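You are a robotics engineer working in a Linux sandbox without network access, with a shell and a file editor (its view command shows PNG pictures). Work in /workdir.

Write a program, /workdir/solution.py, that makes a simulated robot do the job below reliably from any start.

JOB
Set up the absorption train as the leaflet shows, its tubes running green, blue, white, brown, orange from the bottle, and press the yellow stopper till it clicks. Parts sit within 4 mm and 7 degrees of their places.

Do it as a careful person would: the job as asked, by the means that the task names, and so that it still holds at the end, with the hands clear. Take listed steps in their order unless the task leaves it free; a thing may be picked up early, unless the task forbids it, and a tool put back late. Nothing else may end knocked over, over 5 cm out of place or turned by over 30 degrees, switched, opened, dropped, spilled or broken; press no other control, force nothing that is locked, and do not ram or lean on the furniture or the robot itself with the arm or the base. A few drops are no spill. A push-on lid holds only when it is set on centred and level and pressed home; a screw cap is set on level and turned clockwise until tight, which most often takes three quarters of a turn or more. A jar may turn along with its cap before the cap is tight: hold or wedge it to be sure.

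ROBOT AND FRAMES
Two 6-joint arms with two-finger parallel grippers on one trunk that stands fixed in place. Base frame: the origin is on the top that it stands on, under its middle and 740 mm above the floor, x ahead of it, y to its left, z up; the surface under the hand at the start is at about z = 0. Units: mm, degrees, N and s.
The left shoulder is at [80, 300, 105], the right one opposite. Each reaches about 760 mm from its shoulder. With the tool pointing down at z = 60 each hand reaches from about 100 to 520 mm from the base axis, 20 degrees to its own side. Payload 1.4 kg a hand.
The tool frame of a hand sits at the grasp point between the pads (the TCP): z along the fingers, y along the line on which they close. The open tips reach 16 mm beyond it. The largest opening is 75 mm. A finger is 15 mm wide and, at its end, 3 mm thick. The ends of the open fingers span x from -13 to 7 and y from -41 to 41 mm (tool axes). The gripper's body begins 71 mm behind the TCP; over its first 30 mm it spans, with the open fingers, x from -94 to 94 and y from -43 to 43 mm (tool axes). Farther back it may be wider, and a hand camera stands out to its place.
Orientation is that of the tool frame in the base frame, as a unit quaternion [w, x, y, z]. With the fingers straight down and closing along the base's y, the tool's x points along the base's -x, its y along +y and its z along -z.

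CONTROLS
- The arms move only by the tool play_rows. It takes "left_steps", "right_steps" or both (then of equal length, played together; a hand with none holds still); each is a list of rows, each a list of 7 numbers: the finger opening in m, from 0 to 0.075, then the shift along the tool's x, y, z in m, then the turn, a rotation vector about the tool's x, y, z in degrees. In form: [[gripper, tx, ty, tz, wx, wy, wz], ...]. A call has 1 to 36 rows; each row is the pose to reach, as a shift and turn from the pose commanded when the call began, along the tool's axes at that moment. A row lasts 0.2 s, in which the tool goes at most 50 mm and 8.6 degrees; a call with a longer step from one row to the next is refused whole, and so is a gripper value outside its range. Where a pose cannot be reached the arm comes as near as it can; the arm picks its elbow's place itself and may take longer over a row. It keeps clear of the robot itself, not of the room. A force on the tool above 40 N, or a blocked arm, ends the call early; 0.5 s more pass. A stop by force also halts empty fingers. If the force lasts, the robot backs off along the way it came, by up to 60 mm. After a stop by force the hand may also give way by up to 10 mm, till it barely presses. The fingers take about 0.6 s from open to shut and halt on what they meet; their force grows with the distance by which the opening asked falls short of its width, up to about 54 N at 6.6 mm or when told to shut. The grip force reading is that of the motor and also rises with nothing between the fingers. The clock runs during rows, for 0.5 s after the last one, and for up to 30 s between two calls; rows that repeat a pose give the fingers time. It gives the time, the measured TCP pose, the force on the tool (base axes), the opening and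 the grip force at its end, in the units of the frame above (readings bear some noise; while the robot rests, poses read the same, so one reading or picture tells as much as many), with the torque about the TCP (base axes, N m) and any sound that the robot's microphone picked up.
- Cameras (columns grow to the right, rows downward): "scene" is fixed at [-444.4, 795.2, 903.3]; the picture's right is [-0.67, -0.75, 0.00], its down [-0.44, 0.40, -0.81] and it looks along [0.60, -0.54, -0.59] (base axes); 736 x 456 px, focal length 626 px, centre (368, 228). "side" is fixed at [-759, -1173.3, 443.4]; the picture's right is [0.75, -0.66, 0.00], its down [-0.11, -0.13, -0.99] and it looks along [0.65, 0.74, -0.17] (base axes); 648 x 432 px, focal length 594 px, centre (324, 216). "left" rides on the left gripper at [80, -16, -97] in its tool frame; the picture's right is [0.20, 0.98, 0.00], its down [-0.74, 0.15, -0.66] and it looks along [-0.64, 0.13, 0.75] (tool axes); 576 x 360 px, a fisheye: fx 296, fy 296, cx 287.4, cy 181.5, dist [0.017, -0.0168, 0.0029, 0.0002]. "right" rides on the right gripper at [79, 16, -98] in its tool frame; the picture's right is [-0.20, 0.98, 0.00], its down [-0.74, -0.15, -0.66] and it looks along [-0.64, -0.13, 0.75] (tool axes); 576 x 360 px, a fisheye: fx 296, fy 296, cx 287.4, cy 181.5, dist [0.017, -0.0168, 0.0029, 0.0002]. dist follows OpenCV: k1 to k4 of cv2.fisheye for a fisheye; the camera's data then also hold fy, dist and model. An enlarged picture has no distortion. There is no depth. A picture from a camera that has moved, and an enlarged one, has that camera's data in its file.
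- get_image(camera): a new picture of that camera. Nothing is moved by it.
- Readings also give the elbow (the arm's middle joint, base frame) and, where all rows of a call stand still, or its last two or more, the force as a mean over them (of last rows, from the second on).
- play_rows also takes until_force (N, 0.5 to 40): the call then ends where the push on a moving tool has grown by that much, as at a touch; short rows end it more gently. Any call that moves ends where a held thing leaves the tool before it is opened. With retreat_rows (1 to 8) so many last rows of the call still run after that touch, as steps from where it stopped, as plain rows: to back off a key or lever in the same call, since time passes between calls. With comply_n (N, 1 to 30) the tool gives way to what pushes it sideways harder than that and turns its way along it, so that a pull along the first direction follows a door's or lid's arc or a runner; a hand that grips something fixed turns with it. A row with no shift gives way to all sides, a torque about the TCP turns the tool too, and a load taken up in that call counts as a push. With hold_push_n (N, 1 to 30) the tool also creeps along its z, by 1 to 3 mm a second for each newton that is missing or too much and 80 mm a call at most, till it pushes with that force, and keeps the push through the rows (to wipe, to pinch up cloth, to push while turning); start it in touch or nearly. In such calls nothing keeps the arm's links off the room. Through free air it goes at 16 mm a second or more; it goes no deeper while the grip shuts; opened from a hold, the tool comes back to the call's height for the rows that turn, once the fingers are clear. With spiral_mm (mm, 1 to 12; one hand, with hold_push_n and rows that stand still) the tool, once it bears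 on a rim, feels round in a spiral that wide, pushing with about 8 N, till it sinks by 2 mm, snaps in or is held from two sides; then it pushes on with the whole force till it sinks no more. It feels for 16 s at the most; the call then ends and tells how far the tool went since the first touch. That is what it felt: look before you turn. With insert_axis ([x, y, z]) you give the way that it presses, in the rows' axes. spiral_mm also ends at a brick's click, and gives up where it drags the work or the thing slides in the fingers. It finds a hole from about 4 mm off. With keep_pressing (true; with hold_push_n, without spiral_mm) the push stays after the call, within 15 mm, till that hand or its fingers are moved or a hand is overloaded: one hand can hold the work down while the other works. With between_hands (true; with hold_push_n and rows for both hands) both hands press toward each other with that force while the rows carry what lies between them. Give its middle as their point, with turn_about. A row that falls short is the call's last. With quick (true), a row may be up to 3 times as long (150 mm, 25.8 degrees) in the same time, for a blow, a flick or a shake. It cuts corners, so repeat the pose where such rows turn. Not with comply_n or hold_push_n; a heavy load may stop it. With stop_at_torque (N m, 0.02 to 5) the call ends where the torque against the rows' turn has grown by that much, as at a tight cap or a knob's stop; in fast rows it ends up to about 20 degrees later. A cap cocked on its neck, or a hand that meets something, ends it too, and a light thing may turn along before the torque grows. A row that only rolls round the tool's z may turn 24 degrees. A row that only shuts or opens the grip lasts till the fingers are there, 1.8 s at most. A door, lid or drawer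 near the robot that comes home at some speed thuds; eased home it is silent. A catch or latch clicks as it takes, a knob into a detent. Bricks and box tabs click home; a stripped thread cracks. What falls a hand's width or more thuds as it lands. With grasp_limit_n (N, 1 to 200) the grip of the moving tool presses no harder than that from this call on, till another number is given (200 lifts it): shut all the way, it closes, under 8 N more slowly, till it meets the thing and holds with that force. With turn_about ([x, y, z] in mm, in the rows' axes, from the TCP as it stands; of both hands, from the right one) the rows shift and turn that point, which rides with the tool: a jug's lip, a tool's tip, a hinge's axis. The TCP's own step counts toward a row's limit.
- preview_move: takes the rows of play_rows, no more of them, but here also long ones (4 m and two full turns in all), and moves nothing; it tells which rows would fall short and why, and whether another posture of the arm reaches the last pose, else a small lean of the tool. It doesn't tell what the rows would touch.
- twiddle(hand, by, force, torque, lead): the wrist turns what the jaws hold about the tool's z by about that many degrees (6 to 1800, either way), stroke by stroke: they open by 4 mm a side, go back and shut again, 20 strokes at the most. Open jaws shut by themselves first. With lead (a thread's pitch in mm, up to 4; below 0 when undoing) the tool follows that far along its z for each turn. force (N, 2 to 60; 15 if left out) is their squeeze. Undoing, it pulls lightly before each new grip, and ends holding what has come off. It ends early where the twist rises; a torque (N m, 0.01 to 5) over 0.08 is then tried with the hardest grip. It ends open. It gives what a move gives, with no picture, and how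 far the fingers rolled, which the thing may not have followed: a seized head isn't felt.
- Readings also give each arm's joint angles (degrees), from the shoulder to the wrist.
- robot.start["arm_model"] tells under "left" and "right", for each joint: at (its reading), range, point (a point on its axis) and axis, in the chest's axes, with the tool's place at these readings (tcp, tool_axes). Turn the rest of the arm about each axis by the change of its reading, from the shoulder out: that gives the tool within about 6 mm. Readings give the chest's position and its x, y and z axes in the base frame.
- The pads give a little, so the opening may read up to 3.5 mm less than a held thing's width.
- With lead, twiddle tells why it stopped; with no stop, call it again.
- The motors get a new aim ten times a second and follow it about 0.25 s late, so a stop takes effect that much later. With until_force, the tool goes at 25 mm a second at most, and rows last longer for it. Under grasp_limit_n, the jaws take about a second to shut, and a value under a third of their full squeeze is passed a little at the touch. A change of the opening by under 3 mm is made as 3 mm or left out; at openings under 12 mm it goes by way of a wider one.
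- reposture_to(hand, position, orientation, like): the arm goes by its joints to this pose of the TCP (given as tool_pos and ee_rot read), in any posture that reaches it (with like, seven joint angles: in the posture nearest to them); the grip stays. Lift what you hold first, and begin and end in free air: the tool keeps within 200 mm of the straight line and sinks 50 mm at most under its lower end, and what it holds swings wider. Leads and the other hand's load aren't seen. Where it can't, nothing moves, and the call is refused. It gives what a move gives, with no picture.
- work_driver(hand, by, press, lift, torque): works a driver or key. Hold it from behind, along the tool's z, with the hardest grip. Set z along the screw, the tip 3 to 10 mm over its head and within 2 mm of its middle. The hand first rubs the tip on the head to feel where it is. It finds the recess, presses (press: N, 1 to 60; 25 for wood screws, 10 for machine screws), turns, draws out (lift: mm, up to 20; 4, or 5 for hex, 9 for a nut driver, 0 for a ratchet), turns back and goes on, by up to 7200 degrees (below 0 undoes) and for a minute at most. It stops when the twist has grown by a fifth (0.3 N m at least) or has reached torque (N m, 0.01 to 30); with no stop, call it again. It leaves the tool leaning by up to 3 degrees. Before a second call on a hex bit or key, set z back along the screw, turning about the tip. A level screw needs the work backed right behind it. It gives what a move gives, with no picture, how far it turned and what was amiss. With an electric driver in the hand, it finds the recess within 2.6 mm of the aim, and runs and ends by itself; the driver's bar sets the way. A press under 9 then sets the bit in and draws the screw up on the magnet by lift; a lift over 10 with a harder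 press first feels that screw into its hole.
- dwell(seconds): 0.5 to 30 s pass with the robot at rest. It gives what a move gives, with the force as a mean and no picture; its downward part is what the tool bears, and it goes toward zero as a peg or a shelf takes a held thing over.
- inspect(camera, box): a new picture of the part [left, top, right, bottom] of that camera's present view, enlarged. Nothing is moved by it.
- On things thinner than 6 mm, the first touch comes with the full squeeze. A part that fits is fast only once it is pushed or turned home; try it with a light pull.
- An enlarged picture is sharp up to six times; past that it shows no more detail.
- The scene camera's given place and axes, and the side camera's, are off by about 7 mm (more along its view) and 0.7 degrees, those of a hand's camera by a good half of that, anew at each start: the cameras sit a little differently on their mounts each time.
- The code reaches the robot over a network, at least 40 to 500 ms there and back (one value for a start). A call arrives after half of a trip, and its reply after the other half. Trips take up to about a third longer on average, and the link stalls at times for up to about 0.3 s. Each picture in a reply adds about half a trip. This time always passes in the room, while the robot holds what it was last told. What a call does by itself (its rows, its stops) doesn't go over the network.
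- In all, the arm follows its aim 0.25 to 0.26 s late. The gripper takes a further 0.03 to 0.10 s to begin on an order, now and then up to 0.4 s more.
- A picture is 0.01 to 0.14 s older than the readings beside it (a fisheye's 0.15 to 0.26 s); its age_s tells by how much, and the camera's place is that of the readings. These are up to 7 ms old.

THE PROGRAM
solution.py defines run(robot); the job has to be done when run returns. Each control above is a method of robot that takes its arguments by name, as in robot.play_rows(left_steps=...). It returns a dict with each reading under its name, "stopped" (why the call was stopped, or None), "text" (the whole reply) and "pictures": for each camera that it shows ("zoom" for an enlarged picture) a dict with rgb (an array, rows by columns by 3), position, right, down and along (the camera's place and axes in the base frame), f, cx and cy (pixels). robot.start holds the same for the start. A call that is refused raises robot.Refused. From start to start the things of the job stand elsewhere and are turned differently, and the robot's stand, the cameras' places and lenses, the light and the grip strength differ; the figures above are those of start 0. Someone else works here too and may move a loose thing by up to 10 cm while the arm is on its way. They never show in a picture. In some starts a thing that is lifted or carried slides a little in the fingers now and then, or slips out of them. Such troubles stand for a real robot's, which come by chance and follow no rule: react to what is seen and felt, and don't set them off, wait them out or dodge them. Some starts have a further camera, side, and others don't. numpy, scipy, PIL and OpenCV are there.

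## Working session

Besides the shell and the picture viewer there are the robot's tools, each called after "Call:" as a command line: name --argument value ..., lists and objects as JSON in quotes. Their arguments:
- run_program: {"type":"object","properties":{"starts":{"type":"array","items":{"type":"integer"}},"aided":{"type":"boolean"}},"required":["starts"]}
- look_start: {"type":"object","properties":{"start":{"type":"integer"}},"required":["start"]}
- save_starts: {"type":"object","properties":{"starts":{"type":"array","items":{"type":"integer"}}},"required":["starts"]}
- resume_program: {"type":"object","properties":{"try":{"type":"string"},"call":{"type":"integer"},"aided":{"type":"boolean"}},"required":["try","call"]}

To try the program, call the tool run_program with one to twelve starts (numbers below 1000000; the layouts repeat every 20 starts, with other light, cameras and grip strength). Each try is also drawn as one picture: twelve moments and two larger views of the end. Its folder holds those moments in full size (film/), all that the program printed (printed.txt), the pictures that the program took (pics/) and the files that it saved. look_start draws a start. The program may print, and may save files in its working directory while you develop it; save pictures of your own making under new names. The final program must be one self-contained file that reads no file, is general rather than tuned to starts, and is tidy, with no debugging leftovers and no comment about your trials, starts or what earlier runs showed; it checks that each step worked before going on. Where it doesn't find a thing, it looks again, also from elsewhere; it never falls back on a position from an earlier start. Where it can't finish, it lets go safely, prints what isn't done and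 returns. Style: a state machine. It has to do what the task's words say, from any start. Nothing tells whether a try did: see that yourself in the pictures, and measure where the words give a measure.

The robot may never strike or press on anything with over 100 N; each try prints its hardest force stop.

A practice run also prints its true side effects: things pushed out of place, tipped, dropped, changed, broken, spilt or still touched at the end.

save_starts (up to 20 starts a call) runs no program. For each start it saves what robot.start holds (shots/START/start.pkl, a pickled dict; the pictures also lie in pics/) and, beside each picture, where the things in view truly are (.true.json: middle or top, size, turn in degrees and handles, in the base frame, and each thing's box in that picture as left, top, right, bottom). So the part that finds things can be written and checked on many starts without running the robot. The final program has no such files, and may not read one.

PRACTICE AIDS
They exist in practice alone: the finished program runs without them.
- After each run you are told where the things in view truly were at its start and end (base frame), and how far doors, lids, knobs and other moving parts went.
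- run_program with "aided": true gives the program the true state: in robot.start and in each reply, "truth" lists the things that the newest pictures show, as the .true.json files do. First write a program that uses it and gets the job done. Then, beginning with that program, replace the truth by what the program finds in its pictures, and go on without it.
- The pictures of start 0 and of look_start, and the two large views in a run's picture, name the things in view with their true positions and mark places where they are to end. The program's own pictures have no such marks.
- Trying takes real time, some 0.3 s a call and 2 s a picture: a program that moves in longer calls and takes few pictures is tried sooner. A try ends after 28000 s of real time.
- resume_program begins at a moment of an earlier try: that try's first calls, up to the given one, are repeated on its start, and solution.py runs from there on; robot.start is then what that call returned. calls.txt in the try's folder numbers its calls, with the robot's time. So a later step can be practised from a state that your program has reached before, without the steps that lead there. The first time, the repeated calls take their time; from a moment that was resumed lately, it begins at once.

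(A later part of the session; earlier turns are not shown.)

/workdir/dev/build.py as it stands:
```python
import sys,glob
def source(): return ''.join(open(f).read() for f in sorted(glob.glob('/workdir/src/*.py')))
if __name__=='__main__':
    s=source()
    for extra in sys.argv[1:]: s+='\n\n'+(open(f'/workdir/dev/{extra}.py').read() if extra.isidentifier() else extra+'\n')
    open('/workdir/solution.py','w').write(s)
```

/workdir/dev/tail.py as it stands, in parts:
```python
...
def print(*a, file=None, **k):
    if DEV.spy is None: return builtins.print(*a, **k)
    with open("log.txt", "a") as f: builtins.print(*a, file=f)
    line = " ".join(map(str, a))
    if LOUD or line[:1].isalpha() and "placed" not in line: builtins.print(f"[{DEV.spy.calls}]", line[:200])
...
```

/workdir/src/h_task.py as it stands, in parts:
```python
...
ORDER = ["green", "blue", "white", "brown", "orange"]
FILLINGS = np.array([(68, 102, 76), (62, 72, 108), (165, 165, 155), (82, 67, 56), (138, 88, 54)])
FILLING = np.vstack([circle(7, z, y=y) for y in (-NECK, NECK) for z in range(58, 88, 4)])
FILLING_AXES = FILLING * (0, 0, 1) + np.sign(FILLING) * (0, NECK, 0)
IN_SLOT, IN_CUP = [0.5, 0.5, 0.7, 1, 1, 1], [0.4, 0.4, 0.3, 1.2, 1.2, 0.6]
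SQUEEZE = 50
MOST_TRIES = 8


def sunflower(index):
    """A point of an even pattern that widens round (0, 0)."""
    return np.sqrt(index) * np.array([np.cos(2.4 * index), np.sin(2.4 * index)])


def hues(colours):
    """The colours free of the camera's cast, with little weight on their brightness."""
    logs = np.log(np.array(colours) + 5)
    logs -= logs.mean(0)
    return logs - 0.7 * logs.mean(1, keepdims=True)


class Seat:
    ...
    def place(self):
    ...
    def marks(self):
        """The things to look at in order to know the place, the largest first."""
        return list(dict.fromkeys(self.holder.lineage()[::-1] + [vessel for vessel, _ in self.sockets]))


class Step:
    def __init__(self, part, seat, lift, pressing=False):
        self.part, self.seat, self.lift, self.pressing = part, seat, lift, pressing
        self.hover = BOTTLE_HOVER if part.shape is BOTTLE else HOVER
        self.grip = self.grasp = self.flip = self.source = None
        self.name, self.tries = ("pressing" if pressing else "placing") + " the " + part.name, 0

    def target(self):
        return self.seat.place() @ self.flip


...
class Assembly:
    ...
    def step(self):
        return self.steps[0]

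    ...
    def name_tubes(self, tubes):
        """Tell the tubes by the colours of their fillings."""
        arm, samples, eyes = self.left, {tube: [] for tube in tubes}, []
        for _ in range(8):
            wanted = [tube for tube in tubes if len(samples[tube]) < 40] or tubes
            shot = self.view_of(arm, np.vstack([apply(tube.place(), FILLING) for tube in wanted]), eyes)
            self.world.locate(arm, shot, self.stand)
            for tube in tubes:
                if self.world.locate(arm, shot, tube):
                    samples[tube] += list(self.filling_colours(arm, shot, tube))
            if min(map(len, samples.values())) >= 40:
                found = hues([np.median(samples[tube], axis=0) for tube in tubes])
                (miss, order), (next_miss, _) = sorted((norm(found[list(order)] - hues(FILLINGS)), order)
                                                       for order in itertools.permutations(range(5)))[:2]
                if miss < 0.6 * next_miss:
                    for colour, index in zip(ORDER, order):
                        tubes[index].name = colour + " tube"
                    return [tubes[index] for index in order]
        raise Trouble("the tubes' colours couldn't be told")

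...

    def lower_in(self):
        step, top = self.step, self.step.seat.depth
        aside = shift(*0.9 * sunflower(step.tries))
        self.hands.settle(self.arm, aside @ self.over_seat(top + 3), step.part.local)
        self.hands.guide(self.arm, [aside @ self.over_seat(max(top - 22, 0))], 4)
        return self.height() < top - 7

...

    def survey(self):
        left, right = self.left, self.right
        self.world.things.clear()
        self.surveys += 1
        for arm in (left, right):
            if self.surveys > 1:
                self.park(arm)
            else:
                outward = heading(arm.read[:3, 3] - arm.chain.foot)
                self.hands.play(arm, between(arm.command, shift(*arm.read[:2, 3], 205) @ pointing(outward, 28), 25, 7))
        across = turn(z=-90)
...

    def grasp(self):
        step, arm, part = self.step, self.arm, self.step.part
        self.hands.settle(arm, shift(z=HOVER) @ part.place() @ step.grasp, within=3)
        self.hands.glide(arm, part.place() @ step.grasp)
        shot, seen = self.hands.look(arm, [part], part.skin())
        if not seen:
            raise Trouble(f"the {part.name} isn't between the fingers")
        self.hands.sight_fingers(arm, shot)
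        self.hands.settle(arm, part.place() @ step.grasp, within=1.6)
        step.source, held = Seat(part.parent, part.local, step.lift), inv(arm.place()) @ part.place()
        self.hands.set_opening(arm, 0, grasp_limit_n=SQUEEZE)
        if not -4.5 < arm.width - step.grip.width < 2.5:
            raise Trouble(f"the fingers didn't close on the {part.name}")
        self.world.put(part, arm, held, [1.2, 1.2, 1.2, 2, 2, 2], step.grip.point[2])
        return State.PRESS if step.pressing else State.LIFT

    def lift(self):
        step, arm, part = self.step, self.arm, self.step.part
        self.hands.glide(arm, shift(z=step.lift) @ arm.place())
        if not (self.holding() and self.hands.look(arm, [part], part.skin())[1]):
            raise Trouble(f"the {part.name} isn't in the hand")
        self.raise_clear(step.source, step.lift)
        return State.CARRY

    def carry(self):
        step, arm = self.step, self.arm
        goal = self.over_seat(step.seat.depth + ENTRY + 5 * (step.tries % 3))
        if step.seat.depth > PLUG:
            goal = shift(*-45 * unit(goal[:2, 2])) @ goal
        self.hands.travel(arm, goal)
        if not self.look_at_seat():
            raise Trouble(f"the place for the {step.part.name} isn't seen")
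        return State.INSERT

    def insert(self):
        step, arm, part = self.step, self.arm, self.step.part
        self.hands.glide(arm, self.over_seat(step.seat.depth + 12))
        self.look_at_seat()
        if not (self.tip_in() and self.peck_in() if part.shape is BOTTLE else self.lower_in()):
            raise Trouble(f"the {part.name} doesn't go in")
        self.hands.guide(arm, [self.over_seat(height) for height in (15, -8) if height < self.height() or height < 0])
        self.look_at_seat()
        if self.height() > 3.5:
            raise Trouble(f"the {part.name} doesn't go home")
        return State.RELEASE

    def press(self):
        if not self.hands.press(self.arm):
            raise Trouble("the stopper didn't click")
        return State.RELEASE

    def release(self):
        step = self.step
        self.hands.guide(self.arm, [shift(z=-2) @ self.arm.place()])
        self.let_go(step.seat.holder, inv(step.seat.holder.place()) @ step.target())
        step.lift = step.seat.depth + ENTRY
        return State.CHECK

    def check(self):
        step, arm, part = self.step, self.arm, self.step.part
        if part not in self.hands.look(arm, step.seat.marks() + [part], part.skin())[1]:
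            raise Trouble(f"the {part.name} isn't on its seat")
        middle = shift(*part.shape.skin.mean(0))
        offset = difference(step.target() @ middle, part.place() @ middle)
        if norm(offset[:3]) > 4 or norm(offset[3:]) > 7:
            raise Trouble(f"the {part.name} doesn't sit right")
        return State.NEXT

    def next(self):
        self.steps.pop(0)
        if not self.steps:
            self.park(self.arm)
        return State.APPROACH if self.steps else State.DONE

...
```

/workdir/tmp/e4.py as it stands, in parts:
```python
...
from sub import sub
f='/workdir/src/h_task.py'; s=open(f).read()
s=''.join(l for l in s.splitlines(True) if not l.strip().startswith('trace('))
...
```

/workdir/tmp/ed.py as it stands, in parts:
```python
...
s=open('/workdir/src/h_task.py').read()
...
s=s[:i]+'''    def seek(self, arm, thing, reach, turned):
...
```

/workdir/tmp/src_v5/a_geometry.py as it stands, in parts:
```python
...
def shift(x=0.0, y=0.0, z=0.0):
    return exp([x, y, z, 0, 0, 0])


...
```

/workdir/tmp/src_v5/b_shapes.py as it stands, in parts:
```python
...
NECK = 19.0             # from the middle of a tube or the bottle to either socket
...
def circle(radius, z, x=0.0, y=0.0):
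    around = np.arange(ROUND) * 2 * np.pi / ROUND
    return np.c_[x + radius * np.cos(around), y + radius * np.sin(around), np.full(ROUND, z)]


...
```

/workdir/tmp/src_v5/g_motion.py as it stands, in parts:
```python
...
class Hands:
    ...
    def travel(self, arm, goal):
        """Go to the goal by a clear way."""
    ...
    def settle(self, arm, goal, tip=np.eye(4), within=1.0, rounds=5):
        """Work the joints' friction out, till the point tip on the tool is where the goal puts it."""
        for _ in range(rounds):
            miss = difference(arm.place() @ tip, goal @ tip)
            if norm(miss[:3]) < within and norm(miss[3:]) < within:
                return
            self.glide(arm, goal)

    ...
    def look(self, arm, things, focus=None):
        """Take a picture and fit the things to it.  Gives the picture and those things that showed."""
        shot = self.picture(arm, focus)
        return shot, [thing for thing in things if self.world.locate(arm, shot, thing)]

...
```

```bash
cd /workdir && awk '/== put_back/{p=1} /== search/{p=0} p' runs/043_start30/log.txt | cut -c1-175 | head -80
```

```text
== put_back green-blue bridge call 260 t=411.4
  (261) r n=33 at [ 265.5 -308.5   81. ] lag [-0.3  2.3  1.3  0.1 -0.2  0. ] F [ 0.6  0.4 -0.6] w 11.1 g 52.6   
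  (262) r n=1 at [ 265.5 -308.5   81. ] lag [-0.3  2.3  1.3  0.1 -0.2  0. ] F [0.7 0.6 1.5] w 11.1 g 53.3   
    [263] r tray 0.82 d=[ 0.5 -1.7  0.4 -0.5  0.  -0.3]
    [263] r green-blue bridge 0.81 d=[ 0.5  0.  -0.4  0.4 -0.1 -0.2]
  (264) r n=3 at [ 265.2 -311.7   71.3] lag [-0.7  0.2  2.7 -0.2 -0.2 -0.2] F [-0.5  0.4  1.3] w 11.1 g 52.9   
  (265) r n=3 at [ 264.9 -311.6   68.5] lag [-1.1 -0.8  1.5 -0.4 -0.3 -0.3] F [-0.5  0.1 -0.9] w 11.1 g 52.7   
  (266) r n=3 at [ 265.  -310.9   67.7] lag [-1.2 -1.1  0.4 -0.3  0.3  0.1] F [-0.3 -0.3  0. ] w 11.1 g 53.1   
  (267) r n=3 at [ 265.3 -309.9   67.6] lag [-1.1 -0.6 -0.5 -0.3  0.1 -0. ] F [-0.3 -0.5 -0.1] w 11.1 g 53.0   
  (268) r n=3 at [ 265.3 -309.9   67.6] lag [-1.1 -0.5 -1.3 -0.3  0.1 -0.1] F [ 0.7 -0.3 -0.4] w 11.1 g 53.6   
  (269) r n=4 at [ 265.8 -309.6   58.1] lag [-0.5 -0.2  1.5 -0.3  0.1 -0.1] F [-1.  -0.2 -0.2] w 11.1 g 53.0   
  (270) r n=3 at [ 266.7 -310.3   48.7] lag [-0.1 -1.3  1.6 -0.6 -0.1 -0.1] F [ 0.  -0.4  0.6] w 11.1 g 53.3   
  (271) r n=3 at [ 267.5 -310.9   46.8] lag [-0.2 -1.2  9.2 -0.4  0.1  0.1] F [0.9 3.9 8. ] w 11.1 g 52.9   
  (272) r n=3 at [ 266.  -310.8   47.5] lag [-1.7 -1.1  9.9 -0.5  0.3  0.3] F [-1.   0.   0.7] w 29.2 g 0.1   
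  (273) r n=5 at [ 266.3 -310.5   82.4] lag [ 0.4  0.3 -1.2 -0.   0.2 -0.1] F [-0.2 -1.2 -0.7] w 29.2 g 0.1   
== put_back green-blue bridge call 312 t=496.5
  (314) r n=37 at [ 263.9 -312.3   77.9] lag [-0.7 -1.7  0.6 -0.3 -0.   0. ] F [ 0.5 -0.5 -0.3] w 11.1 g 53.3   
  (315) r n=1 at [ 263.9 -312.3   77.9] lag [-0.7 -1.7  0.6 -0.3 -0.   0. ] F [ 0.3 -0.2 -0.2] w 11.1 g 52.3   
    [316] r tray 0.83 d=[-0.9 -0.9 -0.1 -0.2  0.1  0.2]
    [316] r green-blue bridge 0.84 d=[ 1.  -0.1 -0.5  0.2 -0.5 -0.2]
  (317) r n=3 at [ 264.7 -310.8   70.2] lag [-0.6 -1.3  2.8 -0.6 -0.2 -0.2] F [ 0.2 -0.5 -0.2] w 11.1 g 53.4   
  (318) r n=3 at [ 265.  -309.8   67.2] lag [-0.3 -0.2  1.4 -0.3  0.1  0. ] F [0.7 0.5 0.6] w 11.1 g 53.1   
  (319) r n=3 at [ 264.7 -309.7   67.3] lag [-0.4  0.5  1.2 -0.2  0.3  0.1] F [0.  0.4 0.1] w 11.1 g 52.8   
  (320) r n=3 at [ 265.  -310.    66.8] lag [-0.1  1.   0.4 -0.1  0.2  0.2] F [ 2.2 -0.1  1.8] w 11.1 g 53.4   
  (321) r n=3 at [ 263.8 -311.    66.4] lag [-1.1  0.5 -0.6  0.   0.6  0.1] F [-0.4  0.2 -0.3] w 11.1 g 53.3   
  (322) r n=4 at [ 264.5 -310.7   60.2] lag [ 0.   0.8  5.6  0.2 -0.4  0.1] F [-0.5 -0.5  4. ] w 11.1 g 53.0   
  (323) r n=2 at [ 264.3 -311.1   59.6] lag [-0.9  0.1 11.4 -0.  -0.3  0.5] F [-0.1  3.3 12.6] w 11.1 g 53.2   
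put_back: the green-blue bridge doesn't go back
== retry green-blue bridge call 323 t=517.4
  (324) r n=4 at [ 264.8 -311.5   75.5] lag [-0.2  0.1 -2.4  0.   0.3  0.1] F [-1.  -0.3 -0.7] w 11.5 g 53.5   
== put_back green-blue bridge call 324 t=518.9
  (325) r n=4 at [ 264.  -310.7   77.9] lag [-1.1  0.4 -1.5  0.1 -0.3  0.2] F [-1.4 -0.8 -0.7] w 11.1 g 52.8   
  (326) r n=1 at [ 264.  -310.7   77.9] lag [-1.1  0.4 -1.5  0.1 -0.4  0.2] F [0.1 0.4 0.5] w 11.5 g 53.3   
    [327] r tray 0.82 d=[-0.1 -0.5  0.3 -0.  -0.  -0. ]
    [327] r green-blue bridge 0.85 d=[ 0.5 -0.  -0.2  0.1 -0.  -0. ]
  (328) r n=3 at [ 263.8 -311.2   69.6] lag [-1.8 -0.6  0.1  0.1  0.4 -0.1] F [0.3 1.2 0. ] w 11.1 g 53.3   
  (329) r n=3 at [ 264.9 -310.5   68.8] lag [-1.2 -0.4  0.4  0.1  0.5 -0.1] F [-2.1  0.3 -1.4] w 11.1 g 53.5   
  (330) r n=3 at [ 265.8 -310.1   59.9] lag [-0.3  0.   3.2  0.3  0.1 -0. ] F [0.2 1.4 2.8] w 11.1 g 53.2   
  (331) r n=3 at [ 266.6 -310.3   59.3] lag [-0.4 -0.6 11.5 -0.4  0.1  0.4] F [ 1.1  3.8 11.3] w 11.1 g 53.0   
put_back: the green-blue bridge doesn't go back
== retry green-blue bridge call 331 t=527.0
  (332) r n=4 at [ 267.8 -311.3   76. ] lag [ 0.  -1.4 -1.9 -0.4  0.2  0. ] F [ 0.3  0.7 -1.1] w 11.1 g 52.8   
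== put_back green-blue bridge call 332 t=528.5
  (333) r n=4 at [ 265.3 -309.9   77.5] lag [ 0.2 -0.6 -1.7 -0.4 -0.   0.2] F [0.2 0.3 0.3] w 11.1 g 52.6   
  (334) r n=1 at [ 265.3 -309.9   77.5] lag [ 0.2 -0.6 -1.7 -0.4 -0.   0.2] F [ 0.4  0.6 -0.6] w 11.1 g 53.1   
    [335] r tray 0.81 d=[ 0.2 -0.4  0.1 -0.1  0.  -0.1]
    [335] r green-blue bridge 0.84 d=[ 0.1 -0.  -0.  -0.  -0.  -0. ]
  (336) r n=3 at [ 264.4 -310.    71.7] lag [-0.3 -0.4  2.2 -0.1  0.   0.1] F [ 0.7 -0.8  1.2] w 11.1 g 53.3   
  (337) r n=3 at [ 264.1 -310.3   68.8] lag [-0.8 -0.5  1.7  0.1 -0.  -0. ] F [ 0.3  0.4 -0.4] w 11.1 g 53.3   
  (338) r n=3 at [ 264.7 -310.4   68.4] lag [-0.6 -0.6  1.9  0.3 -0.1 -0.3] F [-0.4  0.4 -0.3] w 11.1 g 53.0   
  (339) r n=3 at [ 264.9 -309.9   59.8] lag [-0.4 -0.1  5.1  0.1 -0.1 -0.1] F [-0.5  0.3  4.8] w 11.1 g 52.7   
  (340) r n=3 at [ 265.  -310.1   59. ] lag [-0.3 -0.8 12.9 -0.3 -0.1  0.2] F [-1.6  1.   9.4] w 11.1 g 53.2   
put_back: the green-blue bridge doesn't go back
== retry green-blue bridge call 340 t=538.0
== give_up green-blue bridge call 340 t=538.0
Not done: placing the green-blue bridge, placing the white-brown bridge, placing the bottle-green bridge, placing the blue-white bridge, placing the brown-orange bridge, placi
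  (341) r n=1 at [ 264.6 -310.1   58.8] lag [-0.9 -0.5 13.5 -0.5 -0.2  0.9] F [-0.2  3.  11.9] w 11.5 g 53.6   
  (342) r n=3 at [ 263.  -310.6   58.9] lag [-2.5 -1.  13.6 -0.8  0.1  1. ] F [0.6 0.  0.6] w 29.2 g 0.1   
  (343) r n=5 at [ 262.7 -310.8   92.2] lag [-0.2 -0.2 -2.8  0.1  0.4 -0.1] F [ 0.3  0.2 -1.9] w 29.2 g 0.0   
  (344) r n=11 at [ 280.3 -454.2  250.1] lag [-0.6  0.8 -1.9 -0.3 -0.2  0. ] F [ 0.  -0.3 -0.7] w 29.2 g 0.0   
real 16.997913022
```

```bash
cd /workdir && python3 - <<'E'
p='src/h_task.py'; s=open(p).read()
def rep(a,b):
    global s
    assert s.count(a)==1,(a,s.count(a)); s=s.replace(a,b)
rep('''        step, arm, part = self.step, self.arm, self.step.part
        self.hands.travel(arm, shift(z=step.lift) @ step.source.place() @ inv(part.local))
        self.hands.look(arm, step.source.marks() + [part])
        self.hands.settle(arm, shift(z=step.lift - 10) @ step.source.place() @ inv(part.local), part.local)
''','''        step, arm, part = self.step, self.arm, self.step.part
        self.hands.travel(arm, shift(z=step.lift) @ step.source.place() @ inv(part.local))
        self.hands.look(arm, step.source.marks() + [part])
        aside = shift(*1.3 * sunflower(step.tries % 4), step.lift - 10)
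        self.hands.settle(arm, aside @ step.source.place() @ inv(part.local), part.local)
''')
rep('''class Step:
    def __init__''','''class Step:
    """One part to put on its seat (or to press home there), with the grasp chosen for it."""

    def __init__''')
rep('''    def lower_in(self):
''','''    def lower_in(self):
        """Lower the part through its seat's mouth, a little aside on later tries.  Gives whether it went in."""
''')
rep('''    def survey(self):
''','''    def survey(self):
        """Find the holders and the parts, and list the steps in the leaflet's order."""
''')
rep('''    def grasp(self):
''','''    def grasp(self):
        """Come down round the part, look once more, and shut the fingers on it."""
''')
rep('''    def lift(self):
''','''    def lift(self):
        """Draw the part straight up out of its holder, and see how it sits in the hand."""
''')
rep('''    def carry(self):
''','''    def carry(self):
        """Bring the part to where the camera sees it together with its seat."""
''')
rep('''    def insert(self):
''','''    def insert(self):
        """Line the part up, put it in, and see that it is home."""
''')
rep('''    def press(self):
''','''    def press(self):
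        """Bear down on the held stopper till it clicks."""
''')
rep('''    def release(self):
''','''    def release(self):
        """Leave the part on its seat."""
''')
rep('''    def check(self):
''','''    def check(self):
        """See that the part sits within 4 mm and 7 degrees of its place."""
''')
rep('''    def next(self):
''','''    def next(self):
        """Go on to the next step; after the last, take the hand clear."""
''')
rep('''FILLINGS = np.array([(68, 102, 76), (62, 72, 108), (165, 165, 155), (82, 67, 56), (138, 88, 54)])
FILLING = np.vstack([circle(7, z, y=y) for y in (-NECK, NECK) for z in range(58, 88, 4)])
FILLING_AXES = FILLING * (0, 0, 1) + np.sign(FILLING) * (0, NECK, 0)
IN_SLOT, IN_CUP = [0.5, 0.5, 0.7, 1, 1, 1], [0.4, 0.4, 0.3, 1.2, 1.2, 0.6]
SQUEEZE = 50
MOST_TRIES = 8
''','''COLOURS = np.array([(68, 102, 76), (62, 72, 108), (165, 165, 155), (82, 67, 56), (138, 88, 54)])    # in that order
FILLING = np.vstack([circle(7, z, y=y) for y in (-NECK, NECK) for z in range(58, 88, 4)])           # points on it
FILLING_AXES = FILLING * (0, 0, 1) + np.sign(FILLING) * (0, NECK, 0)
IN_SLOT, IN_CUP = [0.5, 0.5, 0.7, 1, 1, 1], [0.4, 0.4, 0.3, 1.2, 1.2, 0.6]      # the play of a part in its holder
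SQUEEZE = 50
MOST_TRIES = 8
''')
rep('hues(FILLINGS)','hues(COLOURS)')
open(p,'w').write(s)
E
grep -n "FILLINGS" dev/*.py | head; awk 'length>120 {print FILENAME": "FNR": "length}' src/*.py
python3 - <<'E'
import ast,sys,collections
sys.path.insert(0,'/workdir/dev'); import build
src=build.source(); t=ast.parse(src)
names=collections.Counter(); attrs=collections.Counter(); defs=[]
for n in ast.walk(t):
    if isinstance(n,ast.Name) and isinstance(n.ctx,ast.Load): names[n.id]+=1
    if isinstance(n,ast.Attribute) and isinstance(n.ctx,ast.Load): attrs[n.attr]+=1
for n in ast.walk(t):
    if isinstance(n,(ast.FunctionDef,ast.ClassDef)) and not names[n.name] and not attrs[n.name] and not n.name.startswith('__'): print('unused def',n.name)
    if isinstance(n,ast.Name) and isinstance(n.ctx,ast.Store) and not names[n.id] and not attrs[n.id]: print('unused name',n.id,n.lineno)
    if isinstance(n,ast.Attribute) and isinstance(n.ctx,ast.Store) and not attrs[n.attr]: print('unused attr',n.attr,n.lineno)
    if isinstance(n,ast.FunctionDef):
        used={m.id for m in ast.walk(n) if isinstance(m,ast.Name) and isinstance(m.ctx,ast.Load)}
        for a in n.args.args:
            if a.arg not in used and a.arg!='self': print('unused arg',n.name,a.arg)
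        for m in ast.walk(n):
            if isinstance(m,ast.Name) and isinstance(m.ctx,ast.Store) and m.id not in used and m.id!='_': print('unused local',n.name,m.id)
for n in t.body:
    if isinstance(n,(ast.Import,ast.ImportFrom)):
        for a in n.names:
            if not names[(a.asname or a.name)]: print('unused import',a.name)
E
```

```text
unused arg edges eye
unused arg edges spacing
unused def survey
unused def approach
unused def carry
unused def insert
unused def release
unused def check
unused def retry
unused def put_back
unused def give_up
unused name _ 514
unused name _ 585
unused name _ 769
unused name _ 998
unused name _ 1044
unused name _ 1217
unused name _ 1272
unused name _ 413
unused name _ 413
unused name _ 527
unused name _ 178
unused name _ 1360
unused name _ 887
unused name _ 1226
unused name _ 1133
unused name _ 1374
```

```bash
cd /workdir && python3 dev/build.py tail
```

```text
(no output)
```

Call:
run_program --starts '[32,33,34,35,37,38,40,41,42,43]'

```text
start 32: the simulator could not run this start; take another

start 33: the program ran to its end; ended at 807 s after 524 calls; force stops 0; side effects: none; picture: runs/044_start33/film.png
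truly, at the start (base frame, mm): absorption rack middle [316.0, 47.0, 41.0], turned -88.0 degrees; two-necked bottle middle [285.0, 380.0, 64.0], turned -90.0 degrees; green absorption tube middle [406.0, 334.0, 63.0], turned -90.0 degrees; blue absorption tube middle [406.0, 472.0, 63.0], turned -90.0 degrees; white absorption tube middle [406.0, 288.0, 63.0], turned -90.0 degrees; brown absorption tube middle [406.0, 426.0, 63.0], turned -90.0 degrees; orange absorption tube middle [406.0, 380.0, 63.0], turned -90.0 degrees; glass bridge middle [270.0, -202.0, 30.0], turned -90.0 degrees; glass bridge middle [270.0, -318.0, 30.0], turned -90.0 degrees; glass bridge middle [330.0, -202.0, 30.0], turned -90.0 degrees; glass bridge middle [330.0, -318.0, 30.0], turned -90.0 degrees; glass bridge middle [390.0, -202.0, 30.0], turned -90.0 degrees; guard tube middle [450.0, -310.0, 49.0], turned -90.0 degrees; dropping funnel middle [450.0, -210.0, 57.0], turned -90.0 degrees; funnel stopper middle [390.0, -318.0, 21.0], turned 90.0 degrees; bridge tray middle [355.0, -260.0, 9.0], turned -90.0 degrees
truly, at the end (base frame, mm): absorption rack middle [316.0, 47.0, 41.0], turned -88.0 degrees; two-necked bottle middle [312.0, 172.0, 77.0], turned -88.0 degrees; green absorption tube middle [314.0, 122.0, 76.0], turned -88.0 degrees; blue absorption tube middle [315.0, 72.0, 76.0], turned -88.0 degrees; white absorption tube middle [317.0, 22.0, 76.0], turned -88.0 degrees; brown absorption tube middle [319.0, -28.0, 76.0], turned -88.0 degrees; orange absorption tube middle [321.0, -78.0, 76.0], turned -88.0 degrees; glass bridge middle [295.0, 147.0, 150.0], turned -88.0 degrees; glass bridge middle [334.0, 98.0, 150.0], turned -89.0 degrees; glass bridge middle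 [297.0, 46.0, 150.0], turned -87.0 degrees; glass bridge middle [337.0, -2.0, 150.0], turned -87.0 degrees; glass bridge middle [301.0, -52.0, 150.0], turned -87.0 degrees; guard tube middle [341.0, -75.0, 169.0], turned -84.0 degrees; dropping funnel middle [332.0, 173.0, 177.0], turned -92.0 degrees; funnel stopper middle [332.0, 173.0, 233.0], turned 92.0 degrees; absorption tube tray middle [355.0, 380.0, 27.0], turned -90.0 degrees
[181] LIFT {'stopped': 'stopped in row 6 (left hand): the held thing left the tool; the commanded pose is now the measured one'}
[181] lift: the brown tube isn't in the hand
[390] carry: the brown-orange bridge isn't seen in the hand
[517] PRESS {'heard': 'snap'}
[524] real 93.458695134

start 34: the program ran to its end; ended at 742 s after 508 calls; force stops 0; side effects: none; picture: runs/044_start34/film.png
truly, at the start (base frame, mm): absorption rack middle [315.0, 74.0, 41.0], turned -92.0 degrees; two-necked bottle middle [282.0, 384.0, 64.0], turned -87.0 degrees; green absorption tube middle [405.0, 343.0, 63.0], turned -87.0 degrees; blue absorption tube middle [399.0, 481.0, 63.0], turned -87.0 degrees; white absorption tube middle [407.0, 297.0, 63.0], turned -87.0 degrees; brown absorption tube middle [401.0, 435.0, 63.0], turned -87.0 degrees; orange absorption tube middle [403.0, 389.0, 63.0], turned -87.0 degrees; glass bridge middle [270.0, -202.0, 30.0], turned -90.0 degrees; glass bridge middle [270.0, -318.0, 30.0], turned -90.0 degrees; glass bridge middle [330.0, -202.0, 30.0], turned -90.0 degrees; glass bridge middle [330.0, -318.0, 30.0], turned -90.0 degrees; glass bridge middle [390.0, -202.0, 30.0], turned -90.0 degrees; guard tube middle [450.0, -310.0, 49.0], turned -90.0 degrees; dropping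 funnel middle [450.0, -210.0, 57.0], turned -90.0 degrees; funnel stopper middle [390.0, -318.0, 21.0], turned 90.0 degrees; bridge tray middle [355.0, -260.0, 9.0], turned -90.0 degrees
truly, at the end (base frame, mm): absorption rack middle [315.0, 74.0, 41.0], turned -92.0 degrees; two-necked bottle middle [320.0, 198.0, 77.0], turned -92.0 degrees; green absorption tube middle [318.0, 149.0, 76.0], turned -92.0 degrees; blue absorption tube middle [316.0, 99.0, 76.0], turned -92.0 degrees; white absorption tube middle [315.0, 49.0, 76.0], turned -92.0 degrees; brown absorption tube middle [313.0, -1.0, 76.0], turned -92.0 degrees; orange absorption tube middle [312.0, -51.0, 76.0], turned -92.0 degrees; glass bridge middle [299.0, 174.0, 150.0], turned -92.0 degrees; glass bridge middle [336.0, 124.0, 150.0], turned 87.0 degrees; glass bridge middle [295.0, 75.0, 150.0], turned -91.0 degrees; glass bridge middle [332.0, 24.0, 151.0], turned -92.0 degrees; glass bridge middle [292.0, -24.0, 150.0], turned -90.0 degrees; guard tube middle [331.0, -49.0, 169.0], turned -93.0 degrees; dropping funnel middle [339.0, 198.0, 177.0], turned -97.0 degrees; funnel stopper middle [339.0, 198.0, 233.0], turned 88.0 degrees; absorption tube tray middle [352.0, 387.0, 27.0], turned -87.0 degrees
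[501] PRESS {'heard': 'snap'}
[508] real 94.11948756

start 35: the program ran to its end; ended at 789 s after 510 calls; force stops 0; side effects: none; picture: runs/044_start35/film.png
truly, at the start (base frame, mm): absorption rack middle [312.0, 63.0, 41.0], turned -84.0 degrees; two-necked bottle middle [271.0, 372.0, 64.0], turned -88.0 degrees; green absorption tube middle [394.0, 331.0, 63.0], turned -88.0 degrees; blue absorption tube middle [389.0, 468.0, 63.0], turned -88.0 degrees; white absorption tube middle [395.0, 285.0, 63.0], turned -88.0 degrees; brown absorption tube middle [391.0, 422.0, 63.0], turned -88.0 degrees; orange absorption tube middle [392.0, 376.0, 63.0], turned -88.0 degrees; glass bridge middle [270.0, -202.0, 30.0], turned -90.0 degrees; glass bridge middle [270.0, -318.0, 30.0], turned -90.0 degrees; glass bridge middle [330.0, -202.0, 30.0], turned -90.0 degrees; glass bridge middle [330.0, -318.0, 30.0], turned -90.0 degrees; glass bridge middle [390.0, -202.0, 30.0], turned -90.0 degrees; guard tube middle [450.0, -310.0, 49.0], turned -90.0 degrees; dropping funnel middle [450.0, -210.0, 57.0], turned -90.0 degrees; funnel stopper middle [390.0, -318.0, 21.0], turned 90.0 degrees; bridge tray middle [355.0, -260.0, 9.0], turned -90.0 degrees
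truly, at the end (base frame, mm): absorption rack middle [312.0, 63.0, 41.0], turned -84.0 degrees; two-necked bottle middle [299.0, 188.0, 77.0], turned -84.0 degrees; green absorption tube middle [305.0, 138.0, 76.0], turned -84.0 degrees; blue absorption tube middle [309.0, 88.0, 76.0], turned -84.0 degrees; white absorption tube middle [314.0, 38.0, 76.0], turned -84.0 degrees; brown absorption tube middle [319.0, -11.0, 76.0], turned -85.0 degrees; orange absorption tube middle [324.0, -61.0, 76.0], turned -84.0 degrees; glass bridge middle [283.0, 161.0, 150.0], turned -84.0 degrees; glass bridge middle [326.0, 116.0, 150.0], turned 94.0 degrees; glass bridge middle [291.0, 63.0, 150.0], turned -83.0 degrees; glass bridge middle [335.0, 16.0, 151.0], turned -85.0 degrees; glass bridge middle [302.0, -37.0, 150.0], turned -82.0 degrees; guard tube middle [344.0, -57.0, 169.0], turned -83.0 degrees; dropping funnel middle [319.0, 190.0, 177.0], turned -84.0 degrees; funnel stopper middle [319.0, 190.0, 233.0], turned 98.0 degrees; absorption tube tray middle [341.0, 375.0, 27.0], turned -88.0 degrees
[503] PRESS {'heard': 'snap'}
[510] real 90.077036502

start 37: the program ran to its end; ended at 754 s after 486 calls; force stops 0; side effects: none; picture: runs/044_start37/film.png
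truly, at the start (base frame, mm): absorption rack middle [264.0, 3.0, 41.0], turned -86.0 degrees; two-necked bottle middle [216.0, 336.0, 64.0], turned -93.0 degrees; green absorption tube middle [336.0, 283.0, 63.0], turned -92.0 degrees; blue absorption tube middle [342.0, 422.0, 63.0], turned -93.0 degrees; white absorption tube middle [334.0, 236.0, 63.0], turned -93.0 degrees; brown absorption tube middle [340.0, 376.0, 63.0], turned -93.0 degrees; orange absorption tube middle [338.0, 331.0, 63.0], turned -93.0 degrees; glass bridge middle [220.0, -252.0, 30.0], turned -90.0 degrees; glass bridge middle [220.0, -368.0, 30.0], turned -90.0 degrees; glass bridge middle [280.0, -252.0, 30.0], turned -90.0 degrees; glass bridge middle [280.0, -368.0, 30.0], turned -90.0 degrees; glass bridge middle [340.0, -252.0, 30.0], turned -90.0 degrees; guard tube middle [400.0, -360.0, 49.0], turned -90.0 degrees; dropping funnel middle [400.0, -260.0, 57.0], turned -90.0 degrees; funnel stopper middle [340.0, -368.0, 21.0], turned 90.0 degrees; absorption tube tray middle [287.0, 332.0, 27.0], turned -93.0 degrees
truly, at the end (base frame, mm): absorption rack middle [264.0, 3.0, 41.0], turned -86.0 degrees; two-necked bottle middle [255.0, 128.0, 77.0], turned -86.0 degrees; green absorption tube middle [259.0, 78.0, 76.0], turned -86.0 degrees; blue absorption tube middle [262.0, 29.0, 76.0], turned -86.0 degrees; white absorption tube middle [266.0, -21.0, 76.0], turned -86.0 degrees; brown absorption tube middle [269.0, -71.0, 76.0], turned -86.0 degrees; orange absorption tube middle [274.0, -121.0, 76.0], turned -86.0 degrees; glass bridge middle [239.0, 102.0, 151.0], turned -85.0 degrees; glass bridge middle [280.0, 56.0, 150.0], turned 93.0 degrees; glass bridge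 middle [245.0, 3.0, 150.0], turned -86.0 degrees; glass bridge middle [287.0, -44.0, 151.0], turned 93.0 degrees; glass bridge middle [252.0, -96.0, 150.0], turned -84.0 degrees; guard tube middle [293.0, -117.0, 169.0], turned -84.0 degrees; dropping funnel middle [274.0, 129.0, 177.0], turned -85.0 degrees; funnel stopper middle [274.0, 129.0, 233.0], turned 91.0 degrees; absorption tube tray middle [287.0, 332.0, 27.0], turned -93.0 degrees
[479] PRESS {'heard': 'snap'}
[486] real 84.617488061

start 38: the program ran to its end; ended at 851 s after 514 calls; force stops 0; side effects: none; picture: runs/044_start38/film.png
truly, at the start (base frame, mm): absorption rack middle [301.0, 57.0, 41.0], turned -90.0 degrees; two-necked bottle middle [285.0, 380.0, 64.0], turned -90.0 degrees; green absorption tube middle [406.0, 334.0, 63.0], turned -90.0 degrees; blue absorption tube middle [406.0, 472.0, 63.0], turned -90.0 degrees; white absorption tube middle [406.0, 288.0, 63.0], turned -90.0 degrees; brown absorption tube middle [406.0, 426.0, 63.0], turned -90.0 degrees; orange absorption tube middle [406.0, 380.0, 63.0], turned -90.0 degrees; glass bridge middle [270.0, -202.0, 30.0], turned -90.0 degrees; glass bridge middle [270.0, -318.0, 30.0], turned -90.0 degrees; glass bridge middle [330.0, -202.0, 30.0], turned -90.0 degrees; glass bridge middle [330.0, -318.0, 30.0], turned -90.0 degrees; glass bridge middle [390.0, -202.0, 30.0], turned -90.0 degrees; guard tube middle [450.0, -310.0, 49.0], turned -90.0 degrees; dropping funnel middle [450.0, -210.0, 57.0], turned -90.0 degrees; funnel stopper middle [390.0, -318.0, 21.0], turned 90.0 degrees; bridge tray middle [355.0, -260.0, 9.0], turned -90.0 degrees
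truly, at the end (base frame, mm): absorption rack middle [301.0, 57.0, 41.0], turned -90.0 degrees; two-necked bottle middle [301.0, 182.0, 77.0], turned -90.0 degrees; green absorption tube middle [301.0, 132.0, 76.0], turned -90.0 degrees; blue absorption tube middle [301.0, 82.0, 76.0], turned -90.0 degrees; white absorption tube middle [301.0, 32.0, 76.0], turned -90.0 degrees; brown absorption tube middle [301.0, -18.0, 76.0], turned -90.0 degrees; orange absorption tube middle [301.0, -68.0, 76.0], turned -90.0 degrees; glass bridge middle [282.0, 157.0, 150.0], turned -90.0 degrees; glass bridge middle [320.0, 107.0, 150.0], turned -90.0 degrees; glass bridge middle [281.0, 57.0, 150.0], turned -89.0 degrees; glass bridge middle [320.0, 7.0, 150.0], turned -91.0 degrees; glass bridge middle [282.0, -42.0, 150.0], turned -89.0 degrees; guard tube middle [321.0, -65.0, 169.0], turned -92.0 degrees; dropping funnel middle [320.0, 182.0, 177.0], turned -94.0 degrees; funnel stopper middle [320.0, 182.0, 233.0], turned 91.0 degrees; absorption tube tray middle [355.0, 380.0, 27.0], turned -90.0 degrees
[507] PRESS {'heard': 'snap'}
[514] real 86.976509695

start 40: the program ran to its end; ended at 770 s after 558 calls; force stops 0; side effects: none; picture: runs/044_start40/film.png
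truly, at the start (base frame, mm): absorption rack middle [319.0, 65.0, 41.0], turned -92.0 degrees; two-necked bottle middle [265.0, 389.0, 64.0], turned -88.0 degrees; green absorption tube middle [388.0, 348.0, 63.0], turned -88.0 degrees; blue absorption tube middle [382.0, 486.0, 63.0], turned -88.0 degrees; white absorption tube middle [390.0, 302.0, 63.0], turned -88.0 degrees; brown absorption tube middle [384.0, 440.0, 63.0], turned -88.0 degrees; orange absorption tube middle [386.0, 394.0, 63.0], turned -88.0 degrees; glass bridge middle [270.0, -202.0, 30.0], turned -90.0 degrees; glass bridge middle [270.0, -318.0, 30.0], turned -90.0 degrees; glass bridge middle [330.0, -202.0, 30.0], turned -90.0 degrees; glass bridge middle [330.0, -318.0, 30.0], turned -90.0 degrees; glass bridge middle [390.0, -202.0, 30.0], turned -90.0 degrees; guard tube middle [450.0, -310.0, 49.0], turned -90.0 degrees; dropping funnel middle [450.0, -210.0, 57.0], turned -90.0 degrees; funnel stopper middle [390.0, -318.0, 21.0], turned 90.0 degrees; bridge tray middle [355.0, -260.0, 9.0], turned -90.0 degrees
truly, at the end (base frame, mm): absorption rack middle [319.0, 65.0, 41.0], turned -92.0 degrees; two-necked bottle middle [324.0, 190.0, 77.0], turned -92.0 degrees; green absorption tube middle [322.0, 140.0, 76.0], turned -93.0 degrees; blue absorption tube middle [320.0, 90.0, 76.0], turned -92.0 degrees; white absorption tube middle [318.0, 40.0, 76.0], turned -92.0 degrees; brown absorption tube middle [316.0, -10.0, 76.0], turned -93.0 degrees; orange absorption tube middle [314.0, -60.0, 76.0], turned -92.0 degrees; glass bridge middle [304.0, 166.0, 150.0], turned -92.0 degrees; glass bridge middle [341.0, 114.0, 150.0], turned 88.0 degrees; glass bridge middle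 [300.0, 66.0, 150.0], turned -92.0 degrees; glass bridge middle [337.0, 14.0, 150.0], turned -92.0 degrees; glass bridge middle [296.0, -33.0, 151.0], turned -92.0 degrees; guard tube middle [334.0, -59.0, 169.0], turned -90.0 degrees; dropping funnel middle [344.0, 189.0, 177.0], turned -94.0 degrees; funnel stopper middle [344.0, 189.0, 233.0], turned 88.0 degrees; absorption tube tray middle [335.0, 392.0, 27.0], turned -88.0 degrees
[173] LIFT {'stopped': 'stopped in row 6 (left hand): the held thing left the tool; the commanded pose is now the measured one'}
[173] lift: the brown tube isn't in the hand
[281] carry: the white-brown bridge isn't seen in the hand
[434] carry: the place for the funnel isn't seen
[437] carry: the place for the funnel isn't seen
[440] carry: the place for the funnel isn't seen
[443] carry: the place for the funnel isn't seen
[551] PRESS {'heard': 'snap'}
[558] real 104.248562363

start 41: the program ran to its end; ended at 855 s after 509 calls; force stops 0; side effects: none; picture: runs/044_start41/film.png
truly, at the start (base frame, mm): absorption rack middle [318.0, 67.0, 41.0], turned -94.0 degrees; two-necked bottle middle [283.0, 376.0, 64.0], turned -89.0 degrees; green absorption tube middle [404.0, 332.0, 63.0], turned -89.0 degrees; blue absorption tube middle [403.0, 470.0, 63.0], turned -89.0 degrees; white absorption tube middle [405.0, 286.0, 63.0], turned -89.0 degrees; brown absorption tube middle [403.0, 423.0, 63.0], turned -89.0 degrees; orange absorption tube middle [404.0, 378.0, 63.0], turned -89.0 degrees; glass bridge middle [264.0, -199.0, 30.0], turned -88.0 degrees; glass bridge middle [268.0, -315.0, 30.0], turned -88.0 degrees; glass bridge middle [324.0, -198.0, 30.0], turned -88.0 degrees; glass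 bridge middle [328.0, -313.0, 30.0], turned -88.0 degrees; glass bridge middle [384.0, -196.0, 30.0], turned -88.0 degrees; guard tube middle [447.0, -302.0, 49.0], turned -88.0 degrees; dropping funnel middle [444.0, -202.0, 57.0], turned -88.0 degrees; funnel stopper middle [388.0, -312.0, 21.0], turned 92.0 degrees; bridge tray middle [351.0, -255.0, 9.0], turned -88.0 degrees
truly, at the end (base frame, mm): absorption rack middle [318.0, 67.0, 41.0], turned -94.0 degrees; two-necked bottle middle [326.0, 192.0, 77.0], turned -94.0 degrees; green absorption tube middle [323.0, 142.0, 76.0], turned -94.0 degrees; blue absorption tube middle [319.0, 92.0, 76.0], turned -94.0 degrees; white absorption tube middle [316.0, 42.0, 76.0], turned -94.0 degrees; brown absorption tube middle [313.0, -8.0, 76.0], turned -94.0 degrees; orange absorption tube middle [310.0, -58.0, 76.0], turned -94.0 degrees; glass bridge middle [306.0, 168.0, 150.0], turned -94.0 degrees; glass bridge middle [340.0, 116.0, 151.0], turned 86.0 degrees; glass bridge middle [298.0, 69.0, 150.0], turned -92.0 degrees; glass bridge middle [333.0, 16.0, 150.0], turned -95.0 degrees; glass bridge middle [292.0, -31.0, 150.0], turned -93.0 degrees; guard tube middle [329.0, -57.0, 169.0], turned -93.0 degrees; dropping funnel middle [345.0, 191.0, 177.0], turned -94.0 degrees; funnel stopper middle [345.0, 191.0, 233.0], turned 86.0 degrees; absorption tube tray middle [353.0, 377.0, 27.0], turned -89.0 degrees
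[502] PRESS {'heard': 'snap'}
[509] real 87.062744871

start 42: the program ran to its end; ended at 716 s after 502 calls; force stops 0; side effects: none; picture: runs/044_start42/film.png
truly, at the start (base frame, mm): absorption rack middle [298.0, 64.0, 41.0], turned -92.0 degrees; two-necked bottle middle [281.0, 399.0, 64.0], turned -93.0 degrees; green absorption tube middle [400.0, 348.0, 63.0], turned -93.0 degrees; blue absorption tube middle [407.0, 485.0, 63.0], turned -93.0 degrees; white absorption tube middle [398.0, 302.0, 63.0], turned -93.0 degrees; brown absorption tube middle [405.0, 439.0, 63.0], turned -93.0 degrees; orange absorption tube middle [402.0, 393.0, 63.0], turned -93.0 degrees; glass bridge middle [270.0, -202.0, 30.0], turned -90.0 degrees; glass bridge middle [270.0, -318.0, 30.0], turned -90.0 degrees; glass bridge middle [330.0, -202.0, 30.0], turned -90.0 degrees; glass bridge middle [330.0, -318.0, 30.0], turned -90.0 degrees; glass bridge middle [390.0, -202.0, 30.0], turned -90.0 degrees; guard tube middle [450.0, -310.0, 49.0], turned -90.0 degrees; dropping funnel middle [450.0, -210.0, 57.0], turned -90.0 degrees; funnel stopper middle [390.0, -318.0, 21.0], turned 90.0 degrees; bridge tray middle [355.0, -260.0, 9.0], turned -90.0 degrees
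truly, at the end (base frame, mm): absorption rack middle [298.0, 64.0, 41.0], turned -92.0 degrees; two-necked bottle middle [301.0, 189.0, 77.0], turned -92.0 degrees; green absorption tube middle [301.0, 139.0, 76.0], turned -92.0 degrees; blue absorption tube middle [299.0, 89.0, 76.0], turned -92.0 degrees; white absorption tube middle [298.0, 39.0, 76.0], turned -92.0 degrees; brown absorption tube middle [296.0, -11.0, 76.0], turned -92.0 degrees; orange absorption tube middle [295.0, -61.0, 76.0], turned -92.0 degrees; glass bridge middle [282.0, 165.0, 150.0], turned -92.0 degrees; glass bridge middle [318.0, 114.0, 150.0], turned 89.0 degrees; glass bridge middle [279.0, 65.0, 150.0], turned -91.0 degrees; glass bridge middle [317.0, 14.0, 150.0], turned -90.0 degrees; glass bridge middle [278.0, -35.0, 151.0], turned -93.0 degrees; guard tube middle [314.0, -60.0, 169.0], turned -92.0 degrees; dropping funnel middle [321.0, 189.0, 177.0], turned -96.0 degrees; funnel stopper middle [321.0, 189.0, 233.0], turned 89.0 degrees; absorption tube tray middle [351.0, 396.0, 27.0], turned -93.0 degrees
[495] PRESS {'heard': 'snap'}
[502] real 91.183409243

start 43: the program ran to its end; ended at 783 s after 496 calls; force stops 0; side effects: none; picture: runs/044_start43/film.png
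truly, at the start (base frame, mm): absorption rack middle [269.0, 64.0, 41.0], turned -93.0 degrees; two-necked bottle middle [223.0, 401.0, 64.0], turned -94.0 degrees; green absorption tube middle [340.0, 346.0, 63.0], turned -94.0 degrees; blue absorption tube middle [350.0, 484.0, 63.0], turned -94.0 degrees; white absorption tube middle [337.0, 302.0, 63.0], turned -94.0 degrees; brown absorption tube middle [347.0, 437.0, 63.0], turned -94.0 degrees; orange absorption tube middle [343.0, 392.0, 63.0], turned -94.0 degrees; glass bridge middle [220.0, -202.0, 30.0], turned -90.0 degrees; glass bridge middle [220.0, -318.0, 30.0], turned -90.0 degrees; glass bridge middle [280.0, -202.0, 30.0], turned -90.0 degrees; glass bridge middle [280.0, -318.0, 30.0], turned -90.0 degrees; glass bridge middle [340.0, -202.0, 30.0], turned -90.0 degrees; guard tube middle [400.0, -310.0, 49.0], turned -90.0 degrees; dropping funnel middle [400.0, -210.0, 57.0], turned -90.0 degrees; funnel stopper middle [340.0, -318.0, 21.0], turned 90.0 degrees; bridge tray middle [305.0, -260.0, 9.0], turned -90.0 degrees
truly, at the end (base frame, mm): absorption rack middle [269.0, 64.0, 41.0], turned -93.0 degrees; two-necked bottle middle [274.0, 189.0, 77.0], turned -93.0 degrees; green absorption tube middle [273.0, 139.0, 76.0], turned -93.0 degrees; blue absorption tube middle [269.0, 89.0, 76.0], turned -93.0 degrees; white absorption tube middle [267.0, 39.0, 76.0], turned -93.0 degrees; brown absorption tube middle [264.0, -11.0, 76.0], turned -93.0 degrees; orange absorption tube middle [263.0, -61.0, 76.0], turned -93.0 degrees; glass bridge middle [254.0, 165.0, 150.0], turned -93.0 degrees; glass bridge middle [290.0, 113.0, 150.0], turned 85.0 degrees; glass bridge middle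 [248.0, 66.0, 150.0], turned -92.0 degrees; glass bridge middle [284.0, 14.0, 151.0], turned 87.0 degrees; glass bridge middle [244.0, -34.0, 150.0], turned -92.0 degrees; guard tube middle [282.0, -61.0, 169.0], turned -92.0 degrees; dropping funnel middle [294.0, 188.0, 177.0], turned -98.0 degrees; funnel stopper middle [294.0, 188.0, 233.0], turned 86.0 degrees; absorption tube tray middle [292.0, 396.0, 27.0], turned -94.0 degrees
[422] insert: the funnel doesn't go in
[489] PRESS {'heard': 'snap'}
[496] real 84.070505187
```

```bash
cd /workdir; awk '/== lift funnel/{p=1} /== insert funnel/{p=0} p' runs/044_start40/log.txt | cut -c1-150 | grep -v "^  (" | head -70; cat dev/m.py
```

```text
== lift funnel call 427 t=583.5
    [430] r funnel 0.65 d=[ 0.3  1.1  0.9  1.3 -0.3  0.7]
== carry funnel call 431 t=587.6
    [434] r rack 0.00 d=[ 0.  0.  0.  0.  0. -0.]
    [434] r bottle 0.00 d=[-0. -0.  0.  0. -0.  0.]
    [434] r funnel 0.63 d=[-0.2  0.1 -0.2 -0.3  0.  -0.4]
carry: the place for the funnel isn't seen
== retry funnel call 434 t=594.9
== carry funnel call 434 t=594.9
    [437] r rack 0.00 d=[ 0.  0.  0. -0. -0. -0.]
    [437] r bottle 0.00 d=[ 0.  0.  0. -0.  0.  0.]
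    [437] r funnel 0.63 d=[-0.1  0.1 -0.1 -0.1 -0.  -0.8]
carry: the place for the funnel isn't seen
== retry funnel call 437 t=597.4
== carry funnel call 437 t=597.4
    [440] r rack 0.00 d=[ 0. -0.  0.  0. -0.  0.]
    [440] r bottle 0.00 d=[-0. -0.  0.  0. -0.  0.]
    [440] r funnel 0.61 d=[-0.2  0.2 -0.1  0.1  0.1 -0.2]
carry: the place for the funnel isn't seen
== retry funnel call 440 t=600.2
== carry funnel call 440 t=600.2
    [443] r rack 0.00 d=[-0.  0.  0.  0. -0.  0.]
    [443] r bottle 0.00 d=[-0.  0.  0.  0.  0. -0.]
    [443] r funnel 0.67 d=[ 0.7 -1.   0.3 -0.8 -0.5 -0.1]
carry: the place for the funnel isn't seen
== retry funnel call 443 t=603.0
== put_back funnel call 444 t=604.6
    [447] r tray 0.96 d=[ 0.6  1.   0.4  0.2 -0.2  0. ]
    [447] r funnel 0.64 d=[-0.3  0.5 -0.2  1.   0.6 -0.9]
== search funnel call 457 t=624.0
    [460] r fingers 0.84 d=[-0. -0.  0. -0.  0.  0.]
    [460] r tray 0.88 d=[-0.2  2.7  0.3  0.2  0.  -0.2]
    [463] r fingers 0.83 d=[ 0. -0. -0.  0.  0. -0.]
    [463] r rack 0.64 d=[-0.  -0.  -0.2  0.  -0.  -0.1]
== approach funnel call 463 t=633.8
    [468] l tray 0.86 d=[-0.2  3.3 -0.2  1.2  0.   0.1]
    [468] l funnel 0.63 d=[-0.2  0.4 -0.2 -1.1 -0.3  0.9]
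   grasp az -38 tilt 55 point [ 0.  0. 70.]
== grasp funnel call 468 t=649.7
    [472] l funnel 0.62 d=[-0.5  1.5 -0.5  0.1  0.2  0. ]
    [472] l fingers 0.91 d=[-0.  0. -0. -0. -0. -0.]
== lift funnel call 475 t=657.7
    [478] l funnel 0.66 d=[-1.4  3.   0.3  1.7  1.   0.9]
== carry funnel call 479 t=661.5
    [482] l rack 0.00 d=[ 0.  0.  0.  0.  0. -0.]
    [482] l bottle 0.99 d=[ 0.2 -0.5 -0.  -0.1 -0.   0. ]
    [482] l funnel 0.59 d=[ 1.3 -1.1  0.3 -0.8 -1.1  0.3]
import sys,glob,cv2,numpy as np
# usage: m.py run cols scale n n n ...   (overlays; p123 = raw picture; f3 = film)
R=lambda r:glob.glob('/workdir/runs/%03d_start%s'%(int(r.split('.')[0]),r.split('.')[1] if '.' in r else '*'))[0]; run=R(sys.argv[1]); cols=int(sys.argv[2]); sc=float(sys.argv[3]); ims=[]
for n in sys.argv[4:]:
    if ':' in n: run=R(n.split(':')[0]); n=n.split(':')[1]
    if n[0]=='f': im=cv2.imread(sorted(glob.glob(run+'/film/*.*g'))[int(n[1:])])
    else: im=cv2.imread(f'{run}/o{int(n):03d}.jpg')
    ims.append(cv2.resize(im,None,fx=sc,fy=sc,interpolation=cv2.INTER_AREA if sc<1 else cv2.INTER_CUBIC))
w=max(i.shape[1] for i in ims); rows=[]
for k in range(0,len(ims),cols):
    r=ims[k:k+cols]; W=np.zeros((max(i.shape[0] for i in r),w*cols,3),np.uint8)
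    for j,i in enumerate(r): W[:i.shape[0],j*w:j*w+i.shape[1]]=i
    rows.append(W)
cv2.imwrite('/workdir/tmp/a.png',np.vstack(rows))
```

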